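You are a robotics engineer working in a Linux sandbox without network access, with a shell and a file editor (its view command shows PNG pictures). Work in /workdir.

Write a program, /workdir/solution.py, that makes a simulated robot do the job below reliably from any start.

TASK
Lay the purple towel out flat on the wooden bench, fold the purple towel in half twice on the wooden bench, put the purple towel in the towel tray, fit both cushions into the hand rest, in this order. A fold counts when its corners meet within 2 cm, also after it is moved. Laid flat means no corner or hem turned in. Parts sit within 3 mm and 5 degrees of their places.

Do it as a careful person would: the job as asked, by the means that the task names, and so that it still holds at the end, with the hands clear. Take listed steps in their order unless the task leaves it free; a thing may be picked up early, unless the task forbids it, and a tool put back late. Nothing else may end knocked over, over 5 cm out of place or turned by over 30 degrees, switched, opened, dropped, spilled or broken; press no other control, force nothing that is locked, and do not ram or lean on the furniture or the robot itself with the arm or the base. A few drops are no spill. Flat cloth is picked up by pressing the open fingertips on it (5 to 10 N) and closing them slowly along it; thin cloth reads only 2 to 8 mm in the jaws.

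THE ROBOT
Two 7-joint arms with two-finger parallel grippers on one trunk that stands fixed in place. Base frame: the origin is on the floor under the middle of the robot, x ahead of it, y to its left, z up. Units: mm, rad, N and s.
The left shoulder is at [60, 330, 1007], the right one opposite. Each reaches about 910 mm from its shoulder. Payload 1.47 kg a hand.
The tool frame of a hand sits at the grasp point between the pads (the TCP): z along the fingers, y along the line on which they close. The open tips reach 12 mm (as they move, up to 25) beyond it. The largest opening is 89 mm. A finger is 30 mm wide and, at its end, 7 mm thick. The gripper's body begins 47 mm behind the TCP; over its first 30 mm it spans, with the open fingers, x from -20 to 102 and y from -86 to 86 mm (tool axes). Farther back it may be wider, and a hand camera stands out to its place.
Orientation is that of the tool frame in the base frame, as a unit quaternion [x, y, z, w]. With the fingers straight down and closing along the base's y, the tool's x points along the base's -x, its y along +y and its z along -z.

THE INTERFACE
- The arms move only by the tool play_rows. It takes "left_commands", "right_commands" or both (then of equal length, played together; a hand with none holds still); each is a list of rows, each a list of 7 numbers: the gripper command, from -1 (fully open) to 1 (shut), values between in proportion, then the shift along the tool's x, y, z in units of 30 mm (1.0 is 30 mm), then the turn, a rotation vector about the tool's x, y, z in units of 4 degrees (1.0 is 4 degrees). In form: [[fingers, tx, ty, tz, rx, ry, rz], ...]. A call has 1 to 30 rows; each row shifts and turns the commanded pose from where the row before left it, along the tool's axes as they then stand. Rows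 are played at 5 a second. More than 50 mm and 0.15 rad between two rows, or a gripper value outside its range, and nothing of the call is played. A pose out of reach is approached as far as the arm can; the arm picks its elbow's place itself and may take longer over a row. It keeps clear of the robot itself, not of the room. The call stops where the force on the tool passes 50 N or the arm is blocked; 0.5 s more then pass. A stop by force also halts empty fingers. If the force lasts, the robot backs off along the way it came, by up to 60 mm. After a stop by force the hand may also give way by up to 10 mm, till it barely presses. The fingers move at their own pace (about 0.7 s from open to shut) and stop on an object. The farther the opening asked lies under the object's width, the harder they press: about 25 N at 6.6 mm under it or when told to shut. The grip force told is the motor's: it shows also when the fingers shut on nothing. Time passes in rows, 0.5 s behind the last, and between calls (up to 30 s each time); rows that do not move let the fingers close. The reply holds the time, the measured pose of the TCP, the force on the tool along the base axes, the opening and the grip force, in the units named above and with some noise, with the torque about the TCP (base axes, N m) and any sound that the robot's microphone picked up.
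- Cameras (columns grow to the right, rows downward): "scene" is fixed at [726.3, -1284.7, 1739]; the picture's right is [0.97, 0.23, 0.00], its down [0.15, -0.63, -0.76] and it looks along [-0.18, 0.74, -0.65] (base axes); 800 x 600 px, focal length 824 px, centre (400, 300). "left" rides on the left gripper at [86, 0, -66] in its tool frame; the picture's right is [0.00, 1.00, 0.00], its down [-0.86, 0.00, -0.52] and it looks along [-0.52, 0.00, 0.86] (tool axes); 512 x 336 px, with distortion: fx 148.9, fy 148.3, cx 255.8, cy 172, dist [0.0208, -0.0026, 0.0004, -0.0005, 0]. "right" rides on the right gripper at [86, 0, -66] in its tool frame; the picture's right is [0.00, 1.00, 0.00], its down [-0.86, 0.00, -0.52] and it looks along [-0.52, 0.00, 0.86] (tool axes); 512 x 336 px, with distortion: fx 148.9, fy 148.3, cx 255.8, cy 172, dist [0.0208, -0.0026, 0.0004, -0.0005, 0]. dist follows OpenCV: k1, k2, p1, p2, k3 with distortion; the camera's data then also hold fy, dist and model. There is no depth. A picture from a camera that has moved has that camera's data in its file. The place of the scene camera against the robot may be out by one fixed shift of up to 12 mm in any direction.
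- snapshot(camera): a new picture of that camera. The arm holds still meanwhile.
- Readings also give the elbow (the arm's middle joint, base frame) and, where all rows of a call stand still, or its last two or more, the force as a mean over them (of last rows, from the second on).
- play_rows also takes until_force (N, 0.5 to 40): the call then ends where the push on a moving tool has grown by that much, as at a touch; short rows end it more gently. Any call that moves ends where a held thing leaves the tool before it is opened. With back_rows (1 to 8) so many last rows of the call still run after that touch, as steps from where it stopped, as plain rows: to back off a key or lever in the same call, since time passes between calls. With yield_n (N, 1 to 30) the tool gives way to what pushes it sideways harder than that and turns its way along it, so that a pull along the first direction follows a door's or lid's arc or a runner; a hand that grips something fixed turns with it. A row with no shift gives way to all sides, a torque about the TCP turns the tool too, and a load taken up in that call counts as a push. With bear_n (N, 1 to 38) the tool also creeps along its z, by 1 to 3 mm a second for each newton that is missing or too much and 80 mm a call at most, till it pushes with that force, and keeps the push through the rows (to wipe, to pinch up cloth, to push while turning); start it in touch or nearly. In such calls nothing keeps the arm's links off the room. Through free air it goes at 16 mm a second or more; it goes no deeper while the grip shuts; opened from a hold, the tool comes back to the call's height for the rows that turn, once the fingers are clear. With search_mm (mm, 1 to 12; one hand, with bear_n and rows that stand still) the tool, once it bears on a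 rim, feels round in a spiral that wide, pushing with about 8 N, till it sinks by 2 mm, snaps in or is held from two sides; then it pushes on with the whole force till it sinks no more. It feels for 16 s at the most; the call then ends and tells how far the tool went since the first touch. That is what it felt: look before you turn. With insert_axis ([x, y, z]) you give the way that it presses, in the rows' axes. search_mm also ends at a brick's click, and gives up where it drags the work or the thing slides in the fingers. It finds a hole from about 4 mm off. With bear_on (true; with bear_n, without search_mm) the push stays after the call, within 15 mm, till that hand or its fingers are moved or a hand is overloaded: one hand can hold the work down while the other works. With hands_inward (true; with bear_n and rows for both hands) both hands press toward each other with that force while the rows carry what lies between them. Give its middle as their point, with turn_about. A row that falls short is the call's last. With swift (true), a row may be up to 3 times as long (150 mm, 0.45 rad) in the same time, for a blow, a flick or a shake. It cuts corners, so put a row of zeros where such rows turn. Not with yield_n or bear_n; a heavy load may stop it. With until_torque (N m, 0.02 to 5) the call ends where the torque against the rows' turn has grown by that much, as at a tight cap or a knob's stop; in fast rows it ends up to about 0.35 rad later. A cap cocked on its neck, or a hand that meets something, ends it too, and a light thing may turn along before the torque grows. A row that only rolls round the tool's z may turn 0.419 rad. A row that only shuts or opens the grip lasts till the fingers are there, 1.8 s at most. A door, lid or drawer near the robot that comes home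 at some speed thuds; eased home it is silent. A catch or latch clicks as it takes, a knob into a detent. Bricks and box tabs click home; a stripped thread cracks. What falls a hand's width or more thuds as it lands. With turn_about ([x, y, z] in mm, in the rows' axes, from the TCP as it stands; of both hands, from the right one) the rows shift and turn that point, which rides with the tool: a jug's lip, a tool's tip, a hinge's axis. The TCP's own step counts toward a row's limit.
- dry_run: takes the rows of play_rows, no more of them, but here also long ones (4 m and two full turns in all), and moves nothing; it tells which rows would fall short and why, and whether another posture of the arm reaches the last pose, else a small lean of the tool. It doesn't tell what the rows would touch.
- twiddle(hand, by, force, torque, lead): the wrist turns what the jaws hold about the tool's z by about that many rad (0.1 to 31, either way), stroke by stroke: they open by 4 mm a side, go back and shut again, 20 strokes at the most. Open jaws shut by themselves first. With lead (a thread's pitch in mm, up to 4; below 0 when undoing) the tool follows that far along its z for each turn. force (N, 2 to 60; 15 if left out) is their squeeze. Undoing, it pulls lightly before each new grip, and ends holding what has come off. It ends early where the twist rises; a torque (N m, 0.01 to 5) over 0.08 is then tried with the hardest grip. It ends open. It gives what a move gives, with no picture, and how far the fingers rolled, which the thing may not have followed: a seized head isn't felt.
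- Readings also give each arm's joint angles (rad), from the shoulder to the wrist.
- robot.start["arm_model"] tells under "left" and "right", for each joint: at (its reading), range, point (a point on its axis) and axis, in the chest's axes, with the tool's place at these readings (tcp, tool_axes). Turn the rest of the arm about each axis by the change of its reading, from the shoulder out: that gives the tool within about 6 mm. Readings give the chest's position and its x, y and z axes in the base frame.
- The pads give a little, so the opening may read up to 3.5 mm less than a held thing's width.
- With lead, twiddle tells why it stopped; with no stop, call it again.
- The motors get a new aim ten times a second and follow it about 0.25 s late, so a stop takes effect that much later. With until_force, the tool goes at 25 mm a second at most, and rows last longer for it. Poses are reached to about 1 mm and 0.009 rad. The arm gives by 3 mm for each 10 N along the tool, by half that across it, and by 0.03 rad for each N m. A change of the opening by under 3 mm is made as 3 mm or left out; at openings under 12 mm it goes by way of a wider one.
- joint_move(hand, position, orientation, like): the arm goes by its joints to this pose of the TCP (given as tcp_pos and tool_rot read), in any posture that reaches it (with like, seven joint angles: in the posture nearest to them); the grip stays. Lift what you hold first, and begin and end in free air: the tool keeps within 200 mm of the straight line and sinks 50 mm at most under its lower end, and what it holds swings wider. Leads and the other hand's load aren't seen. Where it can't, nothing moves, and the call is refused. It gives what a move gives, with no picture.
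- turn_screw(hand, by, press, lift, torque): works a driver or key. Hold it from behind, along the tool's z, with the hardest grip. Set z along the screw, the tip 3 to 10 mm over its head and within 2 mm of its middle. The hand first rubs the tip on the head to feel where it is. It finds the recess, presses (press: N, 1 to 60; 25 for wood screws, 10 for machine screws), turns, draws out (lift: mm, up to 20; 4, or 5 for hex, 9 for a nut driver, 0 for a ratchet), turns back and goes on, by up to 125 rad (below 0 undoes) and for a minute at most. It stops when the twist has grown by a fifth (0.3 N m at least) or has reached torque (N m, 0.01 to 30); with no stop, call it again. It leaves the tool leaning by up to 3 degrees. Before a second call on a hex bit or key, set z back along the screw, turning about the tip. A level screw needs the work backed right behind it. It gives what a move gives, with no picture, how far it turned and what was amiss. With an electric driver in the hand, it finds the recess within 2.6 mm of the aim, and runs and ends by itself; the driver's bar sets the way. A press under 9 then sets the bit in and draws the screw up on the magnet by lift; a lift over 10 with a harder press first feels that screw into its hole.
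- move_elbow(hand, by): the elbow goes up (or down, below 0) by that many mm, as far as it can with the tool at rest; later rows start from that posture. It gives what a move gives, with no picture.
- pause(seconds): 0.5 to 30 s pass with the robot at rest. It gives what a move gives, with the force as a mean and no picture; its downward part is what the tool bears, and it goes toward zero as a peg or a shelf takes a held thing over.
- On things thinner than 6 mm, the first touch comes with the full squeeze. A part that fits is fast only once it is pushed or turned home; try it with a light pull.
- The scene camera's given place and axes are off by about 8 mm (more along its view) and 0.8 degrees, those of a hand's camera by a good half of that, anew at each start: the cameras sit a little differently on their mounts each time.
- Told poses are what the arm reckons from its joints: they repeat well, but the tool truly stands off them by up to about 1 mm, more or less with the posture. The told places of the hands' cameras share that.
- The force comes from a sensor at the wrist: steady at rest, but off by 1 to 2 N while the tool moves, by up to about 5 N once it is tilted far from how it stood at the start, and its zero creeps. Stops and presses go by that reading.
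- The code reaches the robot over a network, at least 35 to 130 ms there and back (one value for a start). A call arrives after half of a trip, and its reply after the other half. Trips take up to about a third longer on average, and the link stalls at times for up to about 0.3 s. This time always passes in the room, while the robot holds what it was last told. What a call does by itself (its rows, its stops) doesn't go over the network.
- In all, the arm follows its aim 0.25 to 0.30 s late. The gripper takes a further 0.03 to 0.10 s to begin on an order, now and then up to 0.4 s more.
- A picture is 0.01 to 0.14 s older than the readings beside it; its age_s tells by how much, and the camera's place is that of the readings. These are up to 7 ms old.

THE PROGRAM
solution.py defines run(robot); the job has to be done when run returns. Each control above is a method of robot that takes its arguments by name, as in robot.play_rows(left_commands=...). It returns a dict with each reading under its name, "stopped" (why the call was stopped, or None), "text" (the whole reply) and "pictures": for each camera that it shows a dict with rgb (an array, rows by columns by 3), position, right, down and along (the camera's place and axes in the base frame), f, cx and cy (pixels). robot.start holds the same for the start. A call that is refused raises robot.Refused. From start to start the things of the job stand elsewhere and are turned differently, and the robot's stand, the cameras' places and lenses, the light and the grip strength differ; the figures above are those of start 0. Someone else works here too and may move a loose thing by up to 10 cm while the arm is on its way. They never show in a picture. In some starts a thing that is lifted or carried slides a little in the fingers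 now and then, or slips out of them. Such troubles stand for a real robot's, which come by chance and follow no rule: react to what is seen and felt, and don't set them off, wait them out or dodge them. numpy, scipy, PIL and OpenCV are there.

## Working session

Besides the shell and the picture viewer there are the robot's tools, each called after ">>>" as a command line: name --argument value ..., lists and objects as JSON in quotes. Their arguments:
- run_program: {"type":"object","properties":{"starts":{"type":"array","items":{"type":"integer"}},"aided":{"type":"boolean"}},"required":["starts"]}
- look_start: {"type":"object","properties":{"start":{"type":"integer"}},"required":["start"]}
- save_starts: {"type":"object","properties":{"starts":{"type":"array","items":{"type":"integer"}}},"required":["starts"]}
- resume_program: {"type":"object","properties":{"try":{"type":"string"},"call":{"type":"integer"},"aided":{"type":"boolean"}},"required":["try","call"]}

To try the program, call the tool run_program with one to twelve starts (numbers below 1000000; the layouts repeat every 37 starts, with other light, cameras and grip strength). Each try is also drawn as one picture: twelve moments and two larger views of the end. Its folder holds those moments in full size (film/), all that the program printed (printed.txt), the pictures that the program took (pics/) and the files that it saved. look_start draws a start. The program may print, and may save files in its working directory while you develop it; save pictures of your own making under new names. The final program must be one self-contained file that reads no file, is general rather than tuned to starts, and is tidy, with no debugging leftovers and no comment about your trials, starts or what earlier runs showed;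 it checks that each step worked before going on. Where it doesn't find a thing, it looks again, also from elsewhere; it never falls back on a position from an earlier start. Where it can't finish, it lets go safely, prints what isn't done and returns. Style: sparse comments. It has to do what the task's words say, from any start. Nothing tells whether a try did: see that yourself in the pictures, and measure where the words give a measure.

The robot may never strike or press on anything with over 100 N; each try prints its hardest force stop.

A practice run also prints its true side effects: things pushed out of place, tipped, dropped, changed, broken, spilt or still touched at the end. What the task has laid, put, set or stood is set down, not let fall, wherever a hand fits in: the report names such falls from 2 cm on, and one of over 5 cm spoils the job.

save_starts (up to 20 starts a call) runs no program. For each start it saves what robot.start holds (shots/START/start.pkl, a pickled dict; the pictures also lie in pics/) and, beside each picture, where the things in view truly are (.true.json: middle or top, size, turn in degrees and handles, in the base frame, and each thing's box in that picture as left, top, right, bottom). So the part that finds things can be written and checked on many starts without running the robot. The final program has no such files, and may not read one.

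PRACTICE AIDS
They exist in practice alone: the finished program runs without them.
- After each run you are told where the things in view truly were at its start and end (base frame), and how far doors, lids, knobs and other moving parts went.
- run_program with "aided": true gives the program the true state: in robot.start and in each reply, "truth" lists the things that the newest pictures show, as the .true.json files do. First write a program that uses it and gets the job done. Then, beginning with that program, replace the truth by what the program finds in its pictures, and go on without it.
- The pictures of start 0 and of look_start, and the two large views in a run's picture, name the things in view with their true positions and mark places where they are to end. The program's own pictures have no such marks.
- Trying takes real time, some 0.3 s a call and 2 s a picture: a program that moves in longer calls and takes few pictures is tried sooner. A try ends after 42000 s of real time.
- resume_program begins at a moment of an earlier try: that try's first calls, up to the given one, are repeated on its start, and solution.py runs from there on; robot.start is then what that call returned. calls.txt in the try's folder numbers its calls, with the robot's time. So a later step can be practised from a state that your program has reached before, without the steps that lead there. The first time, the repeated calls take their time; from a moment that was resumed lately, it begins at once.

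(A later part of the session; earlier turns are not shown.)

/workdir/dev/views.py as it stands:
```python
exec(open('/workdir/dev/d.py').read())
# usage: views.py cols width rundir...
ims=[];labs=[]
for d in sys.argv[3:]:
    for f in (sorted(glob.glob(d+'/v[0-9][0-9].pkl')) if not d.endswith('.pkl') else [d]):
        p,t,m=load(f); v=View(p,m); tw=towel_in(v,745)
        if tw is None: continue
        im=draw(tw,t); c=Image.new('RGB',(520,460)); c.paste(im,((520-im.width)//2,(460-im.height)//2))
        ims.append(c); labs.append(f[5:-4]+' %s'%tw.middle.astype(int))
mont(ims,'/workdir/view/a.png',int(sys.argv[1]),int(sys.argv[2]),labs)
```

```bash
cd /workdir; rm -f view/a.png; python3 dev/views.py 7 280 runs/013_start*; for s in 0 3 4 30; do echo == $s; sed '/FLAT/,$d' runs/013_start$s/log.txt | grep -E "shut|TXT|^\* |taut|FLAT|Error|Unfin"  | cut -c1-200 | sed 's/array//g'; done
```

```text
== 0
* drag left [579.9 105.2] [ 481.9 -133.5] 96.86839777756293 -101.28292948595966
* swivel right 21.50844388906214 [ 340.2 -380.  1009.8   -0.1   -0.2   -0.2]
   TXT[3] ['right hand out of reach, approached as far as the arm can: row 1']
[6] shut t=20.8 wall=114 l [582.6 104.2 772.9  97.1   0.5  -0.5] sw16 F[1.2 0.1 6.7] w7.1 g6
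* swivel left 35.67647938020702 [ 477.6 -156.9  771.5   -4.5   -0.2    0.4]
   TXT[9] ['left hand out of reach, approached as far as the arm can: row 1']
* spread [(([635.8,  39. ]), -86.5987580592504), (([ 498.5, -129. ]), -176.3049879300679)] {'left': 41.5987580592504, 'right': 41.30498793006791} False
[15] shut t=43.2 wall=283 l [638.3  38.5 767.4 -86.6   0.   -0.2] sw14 F[-0.4  0.5  7.7] w4.4 g25 r [ 500.  -129.6  774.4 -176.3    0.7    0.1] sw71 F[-0.9  0.5  6.3] w3.6 g25
* swivel right 71.00292071607693 [ 500.  -129.6  774.4 -176.3    0.7    0.1]
   TXT[16] ['right hand out of reach, approached as far as the arm can: row 1']
* swivel right 34.93790369054485 [ 426.9  -99.   898.  -161.4   -0.1    0.1]
   TXT[18] ['right hand out of reach, approached as far as the arm can: row 1']
* swivel right 36.53606741516182 [ 355.4  -69.  1026.  -146.2   -0.5   -0.2]
   TXT[20] ['right hand out of reach, approached as far as the arm can: row 1']
* swivel right 25.260784772822046 [ 341.2  -62.9 1051.1 -143.2   -0.5    0.1]
   TXT[22] ['right hand out of reach, approached as far as the arm can: row 1']
   TXT[23] ['touch']
[23] taut t=53.2 wall=422 l [ 338.4  169.3 1050.2  -53.4    0.1    0.1] sw11 F[-0.2 -2.  -0.3] w4.4 g25 r [ 341.1  -68.2 1052.5 -143.    -0.5    0.1] sw21 F[-0.2  1.3  0.2] w3.6 g25
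* swivel right 21.198807690098633 [ 341.1  -68.2 1052.5 -143.    -0.5    0.1]
   TXT[24] ['right hand out of reach, approached as far as the arm can: row 1']
* spread [(([425.4, 161.8]), 44.72036346267396), (([643.3, -58.1]), -132.8334245432776)] {'left': -89.72036346267396, 'right': -2.1665754567223985} False
[32] shut t=79.7 wall=653 l [426.3 161.6 768.2  45.    0.4   0.2] sw2 F[-0.8  1.7  6.5] w4.1 g7 r [ 645.1  -57.7  775.5 -132.9    0.3   -0.1] sw17 F[-0.9 -1.6  7.3] w6.8 g15
[34] taut t=84.4 wall=707 l [ 340.4  237.5 1054.6  -27.1   -0.3   -0.2] sw0 F[ 0.2 -1.9 -0.5] w3.2 g5 r [ 340.4 -137.1 1055.  -134.7    0.2   -0.4] sw15 F[-0.1  1.1 -0.1] w4.8 g25
* spread [(([640.2, 228.5]), -51.16365730790085), (([461.7, -34.3]), -252.16390160903907)] {'left': 6.1636573079008485, 'right': 117.16390160903907} True
   TXT[40] ['right hand out of reach, approached as far as the arm can: row 29 (row 29: joint 2, 7 at its end (1 is at the shoulder); short by 13.0 mm and 0.14 rad)']
* swivel right 123.45363854904689 [ 418.4 -113.3  896.8 -199.8   -0.2   -0.2]
   TXT[41] ['right hand out of reach, approached as far as the arm can: row 1']
   TXT[42] ['right hand out of reach, approached as far as the arm can: row 1 (row 1: joint 2, 7 at its end (1 is at the shoulder); short by 12.0 mm and 0.122 rad)']
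* swivel right 123.5987021942182 [ 418.2 -114.1  897.3 -199.7   -0.2   -0.2]
   TXT[43] ['right hand out of reach, approached as far as the arm can: row 1']
   TXT[44] ['right hand out of reach, approached as far as the arm can: row 1 (row 1: joint 2, 7 at its end (1 is at the shoulder); short by 21.0 mm and 0.0 rad)']
   TXT[45] ['right hand out of reach, approached as far as the arm can: row 5 (row 5: joint 2, 7 at its end (1 is at the shoulder); short by 0.0 mm and 0.0 rad)']
   TXT[46] ['right hand out of reach, approached as far as the arm can: row 1 (row 1: joint 2, 7 at its end (1 is at the shoulder); short by 5.0 mm and 0.0 rad)']
[46] shut t=109.7 wall=835 l [627.7 210.3 843.2 -43.4   1.6  -0.5] sw3 F[-0.4 -0.1  0.3] w50.3 g0 r [ 417.6 -117.   876.4 -199.2   -0.2   -0.1] sw122 F[-0.4 -0.4  0.4] w50.3 g0
* swivel right 122.43748831188286 [ 417.6 -117.   876.4 -199.2   -0.2   -0.1]
   TXT[47] ['right hand out of reach, approached as far as the arm can: row 1']
* swivel right 107.08283806022875 [ 374.8 -111.3  974.5 -176.8   -0.1   -0.2]
   TXT[49] ['right hand out of reach, approached as far as the arm can: row 1']
[50] taut t=116.4 wall=855 l [ 340.9  209.1 1054.2  -46.3    0.1    0.3] sw0 F[ 0.1 -0.5  0.2] w0.0 g20 r [ 340.6 -107.8 1054.2 -158.7   -0.2   -0.2] sw50 F[-0.2  0.1  0.3] w0.0 g20
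* swivel right 49.00517863842622 [ 349.  -129.4 1053.9 -158.7   -0.2   -0. ]
   TXT[52] ['right hand out of reach, approached as far as the arm can: row 1']
* swivel right 37.38412043182587 [ 349.  -129.5 1123.8 -158.7   -0.2   -0.2]
   TXT[54] ['right hand out of reach, approached as far as the arm can: row 1']
* swivel right 21.14144096823401 [ 347.3 -175.1 1103.4 -129.9   -0.2   -0.1]
   TXT[56] ['right hand out of reach, approached as far as the arm can: row 1']
* drag left [461.  -34.6] [481.9 233.5] -72.57232946754647 -81.62093949601922
* swivel right 23.980740546166018 [ 338.9 -379.4 1009.9   -0.1    0.     0.1]
   TXT[59] ['right hand out of reach, approached as far as the arm can: row 1']
[62] shut t=143.4 wall=978 l [462.5 -37.2 767.9 -72.3   0.5  -0.2] sw11 F[-1.5 -0.2  7.1] w4.1 g6
* spread [(([490. , 221.5]), 20.745792661958546), (([469.8,  12.9]), -241.7912966142794)] {'left': -65.74579266195855, 'right': 106.79129661427939} True
* swivel left 23.925331947083766 [ 463.8  127.3 1035.6   -0.1   11.8   -0. ]
   TXT[68] ['left hand out of reach, approached as far as the arm can: row 1']
   TXT[69] ['right hand out of reach, approached as far as the arm can: row 28 (row 28: joint 7 at its end (1 is at the shoulder); short by 9.0 mm and 0.087 rad)']
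* swivel right 103.05482643126317 [ 428.6  -76.   896.2 -192.7    0.1   -0.2]
   TXT[70] ['right hand out of reach, approached as far as the arm can: row 1']
   TXT[71] ['right hand out of reach, approached as far as the arm can: row 1 (row 1: joint 7 at its end (1 is at the shoulder); short by 12.0 mm and 0.122 rad)']
* swivel right 111.56546008351583 [ 428.5  -75.3  896.  -193.3    0.2   -0.3]
   TXT[72] ['right hand out of reach, approached as far as the arm can: row 1']
   TXT[73] ['right hand out of reach, approached as far as the arm can: row 1 (row 1: joint 7 at its end (1 is at the shoulder); short by 24.0 mm and 0.0 rad)']
   TXT[74] ['right hand out of reach, approached as far as the arm can: row 3 (row 3: joint 7 at its end (1 is at the shoulder); short by 0.0 mm and 0.0 rad)']
   TXT[75] ['right hand out of reach, approached as far as the arm can: row 1 (row 1: joint 7 at its end (1 is at the shoulder); short by 6.0 mm and 0.0 rad)']
[75] shut t=169.2 wall=1091 l [482.2 220.  853.9  17.7   1.8   0.3] sw1 F[-0.2  0.5 -0.6] w50.8 g0 r [ 427.   -74.5  880.3 -192.7   -0.4   -0.3] sw111 F[ 0.  -0.1  0.5] w50.8 g0
* swivel right 111.47306712174804 [ 427.   -74.5  880.3 -192.7   -0.4   -0.3]
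   TXT[76] ['right hand out of reach, approached as far as the arm can: row 1']
* swivel right 104.23241864626318 [ 364.2  -65.2 1004.1 -167.1    0.    -0.1]
   TXT[78] ['right hand out of reach, approached as far as the arm can: row 1']
[79] taut t=174.8 wall=1108 l [ 340.1  161.2 1054.5  -31.7    0.2   -0.4] sw16 F[ 0.1  0.2 -0.5] w0.0 g20 r [ 338.5  -59.9 1053.7 -156.7    0.5   -0. ] sw53 F[-0.1 -0.1  0.3] w0.0 g21
* swivel right 51.331277706133605 [ 348.2  -81.5 1053.8 -156.7    0.3    0.1]
   TXT[81] ['right hand out of reach, approached as far as the arm can: row 1']
== 3
* swivel right 21.92199329864242 [ 434.9 -159.9 1059.4  179.9    0.     0. ]
   TXT[1] ['right hand out of reach, approached as far as the arm can: row 1']
* drag left [562.8 281.8] [ 481.9 -133.5] 90.84776393258585 -90.96207202129449
[6] shut t=16.0 wall=72 l [563.4 281.4 771.9  90.8   0.2   0.1] sw0 F[-0.9  0.5  6.7] w0.0 g17
* drag left [543.5 264.1] [ 481.9 -133.5] 14.439950383224996 -14.630180227772996
[13] shut t=33.6 wall=224 l [546.3 264.9 774.8  14.7   0.5  -0.1] sw0 F[ 0.4 -0.8  6.9] w6.8 g4
* spread [(([587.2, 109.9]), -72.0180401514234), (([ 472.3, -124.6]), -185.9155189162521)] {'left': 27.018040151423406, 'right': 50.9155189162521} False
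[21] shut t=59.7 wall=452 l [589.3 109.7 767.9 -71.9   0.1  -0.2] sw0 F[0.3 0.4 7.3] w4.4 g20 r [ 474.2 -126.3  771.4 -186.     0.3   -0.2] sw73 F[ 0.6 -1.   7. ] w7.1 g9
* swivel right 73.32184872162128 [ 474.2 -126.3  771.4 -186.     0.3   -0.2]
   TXT[22] ['right hand out of reach, approached as far as the arm can: row 1']
* swivel right 42.26119356645298 [ 405.4 -105.5  908.7 -165.7   -0.1   -0.1]
   TXT[24] ['right hand out of reach, approached as far as the arm can: row 1']
* swivel right 39.42207711674076 [ 338.6  -85.2 1050.8 -145.    -0.2    0.2]
   TXT[26] ['right hand out of reach, approached as far as the arm can: row 1']
   TXT[27] ['touch']
[27] taut t=68.0 wall=571 l [ 338.2  187.9 1052.2  -50.4   -0.1   -0.2] sw1 F[ 0.  -3.1  0.5] w4.4 g21 r [ 339.   -87.2 1051.6 -145.2   -0.2    0.2] sw19 F[ 0.1  3.6 -0.4] w6.8 g8
* spread [(([428.5, 183.6]), 43.49317058977917), (([646.9, -90.5]), -125.70673248610893)] {'left': -88.49317058977917, 'right': -9.293267513891067} False
[35] shut t=89.8 wall=740 l [429.7 184.2 768.2  43.7   0.1   0. ] sw0 F[-1.1  1.4  7. ] w3.2 g20 r [ 648.8  -90.3  770.9 -125.6    0.4    0.2] sw21 F[0.4 0.5 7. ] w4.4 g21
* swivel right 21.561595792265994 [ 648.8  -90.3  770.9 -125.6    0.4    0.2]
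   TXT[36] ['right hand out of reach, approached as far as the arm can: row 1']
[38] taut t=95.6 wall=814 l [ 339.8  237.  1054.5  -27.     0.1    0.2] sw6 F[ 0.  -0.8  0.1] w2.7 g21 r [ 340.5 -137.  1055.3 -133.3    0.2   -0.2] sw12 F[-0.2  1.2 -0.5] w4.1 g21
* spread [(([653.6, 219.3]), -28.193385295457347), (([455.9, -31.9]), -268.64631703678947)] {'left': -16.806614704542653, 'right': 133.64631703678944} True
   TXT[44] ['right hand out of reach, approached as far as the arm can: row 29 (row 29: joint 2, 7 at its end (1 is at the shoulder); short by 12.0 mm and 0.14 rad)']
* swivel right 123.52400823668123 [ 409.7 -120.7  903.9 -201.4   -0.    -0.1]
   TXT[45] ['right hand out of reach, approached as far as the arm can: row 1']
   TXT[46] ['right hand out of reach, approached as far as the arm can: row 1 (row 1: joint 2, 7 at its end (1 is at the shoulder); short by 12.0 mm and 0.122 rad)']
* swivel right 123.36069147266586 [ 409.1 -121.2  903.7 -201.3    0.     0. ]
   TXT[47] ['right hand out of reach, approached as far as the arm can: row 1']
   TXT[48] ['right hand out of reach, approached as far as the arm can: row 1 (row 1: joint 2, 7 at its end (1 is at the shoulder); short by 11.0 mm and 0.122 rad)']
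   TXT[49] ['right hand out of reach, approached as far as the arm can: row 4 (row 4: joint 2, 7 at its end (1 is at the shoulder); short by 0.0 mm and 0.0 rad)']
   TXT[50] ['right hand out of reach, approached as far as the arm can: row 1 (row 1: joint 2, 7 at its end (1 is at the shoulder); short by 5.0 mm and 0.0 rad)']
[50] shut t=121.3 wall=948 l [630.1 203.1 881.7 -23.4   2.1  -0.2] sw9 F[0.1 0.1 0.4] w50.8 g0 r [ 408.4 -123.1  894.4 -201.3   -0.6   -0. ] sw123 F[-0.1  0.1 -0.2] w50.8 g0
* swivel right 123.29683073934406 [ 408.4 -123.1  894.4 -201.3   -0.6   -0. ]
   TXT[51] ['right hand out of reach, approached as far as the arm can: row 1']
* swivel right 107.92524554035865 [ 370.9 -115.   982.8 -180.    -0.1    0.1]
   TXT[53] ['right hand out of reach, approached as far as the arm can: row 1']
[54] taut t=127.6 wall=965 l [ 341.7  210.  1055.5  -41.8   -0.1    0.1] sw8 F[0.2 0.2 0. ] w0.0 g17 r [ 340.3 -108.9 1053.8 -162.2    0.4    0.2] sw56 F[-0.4  0.1 -0.1] w0.0 g17
* swivel right 55.04663778126296 [ 347.1 -130.8 1053.6 -162.3    0.3    0.2]
   TXT[56] ['right hand out of reach, approached as far as the arm can: row 1']
* swivel right 39.586006102824044 [ 347.1 -131.2 1123.5 -162.2    0.3    0.1]
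   TXT[58] ['right hand out of reach, approached as far as the arm can: row 1']
* swivel right 26.465339590027998 [ 345.7 -175.8 1103.1 -132.4    0.1    0.3]
   TXT[60] ['right hand out of reach, approached as far as the arm can: row 1']
* drag left [456.1 -31.4] [481.9 233.5] 92.38349888688258 -69.41068796740399
* swivel right 29.030042389789287 [ 340.  -379.9 1010.1    0.    -0.3    0.1]
   TXT[63] ['right hand out of reach, approached as far as the arm can: row 1']
[66] shut t=155.6 wall=1107 l [457.4 -32.4 768.1  92.8   0.3   0. ] sw0 F[-1.  -0.1  7.3] w4.1 g6
== 4
* swivel right 21.533792322868653 [ 433.1 -396.5 1039.7 -180.     0.     0. ]
   TXT[1] ['right hand out of reach, approached as far as the arm can: row 1']
* drag right [564.6  60.8] [ 500. -140.] 96.53540693008065 -91.82705021100499
[6] shut t=15.8 wall=67 r [564.3  61.3 771.6  96.6  -0.3   0.6] sw17 F[-1.7 -1.3  7.2] w0.0 g23
* drag right [546.   53.3] [ 500. -140.] 22.38722750536364 -18.112134110472
[13] shut t=34.8 wall=220 r [547.5  54.8 773.8  22.4   0.4   0.4] sw16 F[ 0.6 -0.7  6.9] w1.6 g4
* drag right [495.1  19.3] [ 500. -140.] 30.229683268710602 -25.772304676794477
[20] shut t=48.7 wall=321 r [497.7  20.7 770.5  30.1   0.3   0.1] sw14 F[ 0.3 -0.3  6.8] w0.0 g23
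* drag right [570.8  67.1] [ 500. -140.] 87.32236860943202 -83.02436521776681
[27] shut t=62.5 wall=410 r [571.7  67.8 772.1  87.2  -0.1   0.1] sw17 F[0.1 0.4 5.8] w0.0 g21
* drag right [532.2  48.1] [ 500. -140.] 37.12093258873705 -33.04260887022508
[34] shut t=81.3 wall=567 r [533.6  49.5 774.   37.    0.    0.3] sw15 F[ 0.9 -0.6  7.1] w6.0 g12
* spread [(([603.3, 100.5]), -64.2167058839888), (([ 517.2, -136.8]), -195.13591751123107)] {'left': 19.216705883988794, 'right': 60.13591751123107} False
* swivel left 24.281963299485938 [625.3 111.9 807.7 -64.3   0.3  -0. ]
   TXT[41] ['left hand out of reach, approached as far as the arm can: row 1']
* swivel right 81.57392302261749 [ 510.7 -160.   807.1 -195.4   -0.5   -0.1]
   TXT[42] ['right hand out of reach, approached as far as the arm can: row 1']
[45] shut t=105.1 wall=722 l [608.1 101.1 767.9 -63.9   0.4  -0.4] sw4 F[ 1.2 -0.1  7.3] w4.0 g28 r [ 517.9 -137.6  771.2 -195.3    0.1   -0.1] sw57 F[ 0.2 -0.6  7. ] w4.0 g28
* swivel right 57.67421908278473 [ 517.9 -137.6  771.2 -195.3    0.1   -0.1]
   TXT[46] ['right hand out of reach, approached as far as the arm can: row 1']
* swivel right 51.80253109369463 [ 435.5 -112.3  896.5 -173.3   -0.5    0.3]
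   TXT[48] ['right hand out of reach, approached as far as the arm can: row 1']
* swivel right 43.27433591709133 [ 356.3  -87.4 1025.7 -151.5   -0.3    0.4]
   TXT[50] ['right hand out of reach, approached as far as the arm can: row 1']
* swivel right 21.614191699297496 [ 340.5  -81.8 1051.4 -147.1   -0.4    0.1]
   TXT[52] ['right hand out of reach, approached as far as the arm can: row 1']
   TXT[53] ['touch']
[53] taut t=114.7 wall=844 l [ 338.5  187.7 1051.6  -49.    -0.1    0.3] sw5 F[-0.2 -1.7 -0.2] w4.0 g28 r [ 339.6  -89.3 1052.9 -147.1   -0.3    0.2] sw17 F[-0.2  1.8 -0.3] w3.6 g28
* swivel right 20.76705154810224 [ 666.9 -101.   772.9 -134.8    0.2   -0.4]
   TXT[56] ['right hand out of reach, approached as far as the arm can: row 1']
== 30
* drag left [490.4 368.1] [ 481.9 -133.5] 84.56882988237307 -78.1549136475074
[5] shut t=14.7 wall=64 l [491.9 369.1 773.6  84.7   0.3   0.2] sw2 F[ 1.3 -0.1  5.3] w0.0 g19
* drag left [470.5 351.3] [ 481.9 -133.5] 14.008383647241121 -7.759276298592766
[12] shut t=28.0 wall=152 l [473.3 350.9 774.7  14.1   0.3   0.3] sw0 F[0.7 0.1 6.7] w4.0 g24
* spread [(([610.2,  92.6]), 98.5055394051468), (([ 475.8, -129.9]), -184.40554978871847)] {'left': 36.494460594853166, 'right': 49.405549788718474} False
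[20] shut t=49.3 wall=315 l [614.6  91.4 768.6  98.4   0.2  -0.1] sw1 F[0.8 0.4 7.7] w4.5 g24 r [ 477.6 -129.8  771.3 -184.7    0.1    0.2] sw47 F[-0.3  0.8  7.5] w4.5 g24
* swivel right 47.83077294737044 [ 477.6 -129.8  771.3 -184.7    0.1    0.2]
   TXT[21] ['right hand out of reach, approached as far as the arm can: row 1']
* swivel right 38.90062448620191 [ 414.  -109.3  896.  -166.6    0.2    0. ]
   TXT[23] ['right hand out of reach, approached as far as the arm can: row 1']
* swivel right 39.06516500389361 [ 351.2  -88.2 1025.1 -148.7   -0.1   -0.1]
   TXT[25] ['right hand out of reach, approached as far as the arm can: row 1']
* swivel right 22.98218967072707 [ 338.8  -84.3 1050.5 -144.7   -0.1   -0.1]
   TXT[27] ['right hand out of reach, approached as far as the arm can: row 1']
   TXT[28] ['touch']
[28] taut t=60.8 wall=482 l [ 338.3  188.5 1050.5  127.6   -0.4   -0.1] sw2 F[ 0.  -2.2 -0.5] w4.5 g24 r [ 339.   -87.3 1050.5 -144.6   -0.2   -0.2] sw18 F[ 0.1  2.2 -0.4] w4.0 g24
* spread [(([426.6, 190.7]), 41.63405092050982), (([645.7, -80.2]), -134.71796150331798)] {'left': -86.63405092050982, 'right': -0.28203849668201997} False
[36] shut t=87.0 wall=709 l [426.1 189.2 768.8  41.9   0.1  -0.3] sw1 F[-0.7  1.2  7. ] w4.0 g6 r [ 647.9  -79.8  771.3 -134.8    0.3    0.2] sw20 F[ 0.  -1.   6.9] w4.8 g24
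* swivel right 20.9967759131853 [ 647.9  -79.8  771.3 -134.8    0.3    0.2]
   TXT[37] ['right hand out of reach, approached as far as the arm can: row 1']
[39] taut t=92.9 wall=783 l [ 340.8  237.7 1053.7  -27.7   -0.1   -0.1] sw0 F[ 0.  -1.6 -0.2] w4.0 g7 r [ 340.2 -137.6 1054.4 -135.3   -0.1    0.1] sw11 F[ 0.1  1.8 -0.3] w4.8 g24
* spread [(([637.4, 225.5]), -43.464689122950006), (([458. , -34.6]), -267.6594027962931)] {'left': -1.5353108770499944, 'right': 132.65940279629305} True
   TXT[45] ['right hand out of reach, approached as far as the arm can: row 29 (row 29: joint 2, 7 at its end (1 is at the shoulder); short by 10.0 mm and 0.122 rad)']
* swivel right 123.32001523504695 [ 411.2 -121.9  904.3 -201.7   -0.1   -0.1]
   TXT[46] ['right hand out of reach, approached as far as the arm can: row 1']
   TXT[47] ['right hand out of reach, approached as far as the arm can: row 1 (row 1: joint 2, 7 at its end (1 is at the shoulder); short by 11.0 mm and 0.122 rad)']
* swivel right 123.33941602749118 [ 410.9 -121.9  904.8 -201.7   -0.1   -0.1]
   TXT[48] ['right hand out of reach, approached as far as the arm can: row 1']
   TXT[49] ['right hand out of reach, approached as far as the arm can: row 1 (row 1: joint 2, 7 at its end (1 is at the shoulder); short by 11.0 mm and 0.122 rad)']
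   TXT[50] ['right hand out of reach, approached as far as the arm can: row 4 (row 4: joint 2, 7 at its end (1 is at the shoulder); short by 0.0 mm and 0.0 rad)']
   TXT[51] ['right hand out of reach, approached as far as the arm can: row 1 (row 1: joint 2, 7 at its end (1 is at the shoulder); short by 5.0 mm and 0.0 rad)']
[51] shut t=118.0 wall=910 l [618.9 206.7 881.6 -36.    1.9  -0. ] sw3 F[-0.1 -0.1  0.1] w50.9 g0 r [ 409.8 -124.8  895.4 -201.7   -0.1    0. ] sw123 F[0.  0.  0.2] w50.9 g0
* swivel right 123.75056585202593 [ 409.8 -124.8  895.4 -201.7   -0.1    0. ]
   TXT[52] ['right hand out of reach, approached as far as the arm can: row 1']
* swivel right 107.62714642183776 [ 371.6 -115.   983.9 -179.7   -0.2    0.1]
   TXT[54] ['right hand out of reach, approached as far as the arm can: row 1']
[55] taut t=123.5 wall=925 l [ 338.6  210.  1053.3  -44.8    0.4   -0. ] sw1 F[-0.4 -0.1  0. ] w0.0 g18 r [ 341.  -109.  1054.6 -161.8   -0.2    0.1] sw56 F[-0.1 -0.1  0.1] w0.0 g20
* swivel right 54.34624325220955 [ 348.7 -130.4 1054.2 -161.8   -0.2    0.1]
   TXT[57] ['right hand out of reach, approached as far as the arm can: row 1']
* swivel right 39.319127235651024 [ 347.9 -129.7 1125.3 -161.7   -0.2    0.1]
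   TXT[59] ['right hand out of reach, approached as far as the arm can: row 1']
* swivel right 26.547370738796175 [ 346.8 -175.1 1103.4 -132.1   -0.     0.1]
   TXT[61] ['right hand out of reach, approached as far as the arm can: row 1']
* drag left [457.2 -34.8] [481.9 233.5] 94.55164862969892 -70.76726277412183
* swivel right 28.718371764344926 [ 340.3 -380.5 1010.1    0.     0.    -0.2]
   TXT[64] ['right hand out of reach, approached as far as the arm can: row 1']
[67] shut t=151.2 wall=1044 l [456.8 -36.9 768.5  94.4   0.1  -0.2] sw6 F[-1.5 -0.8  6.5] w3.5 g10
```

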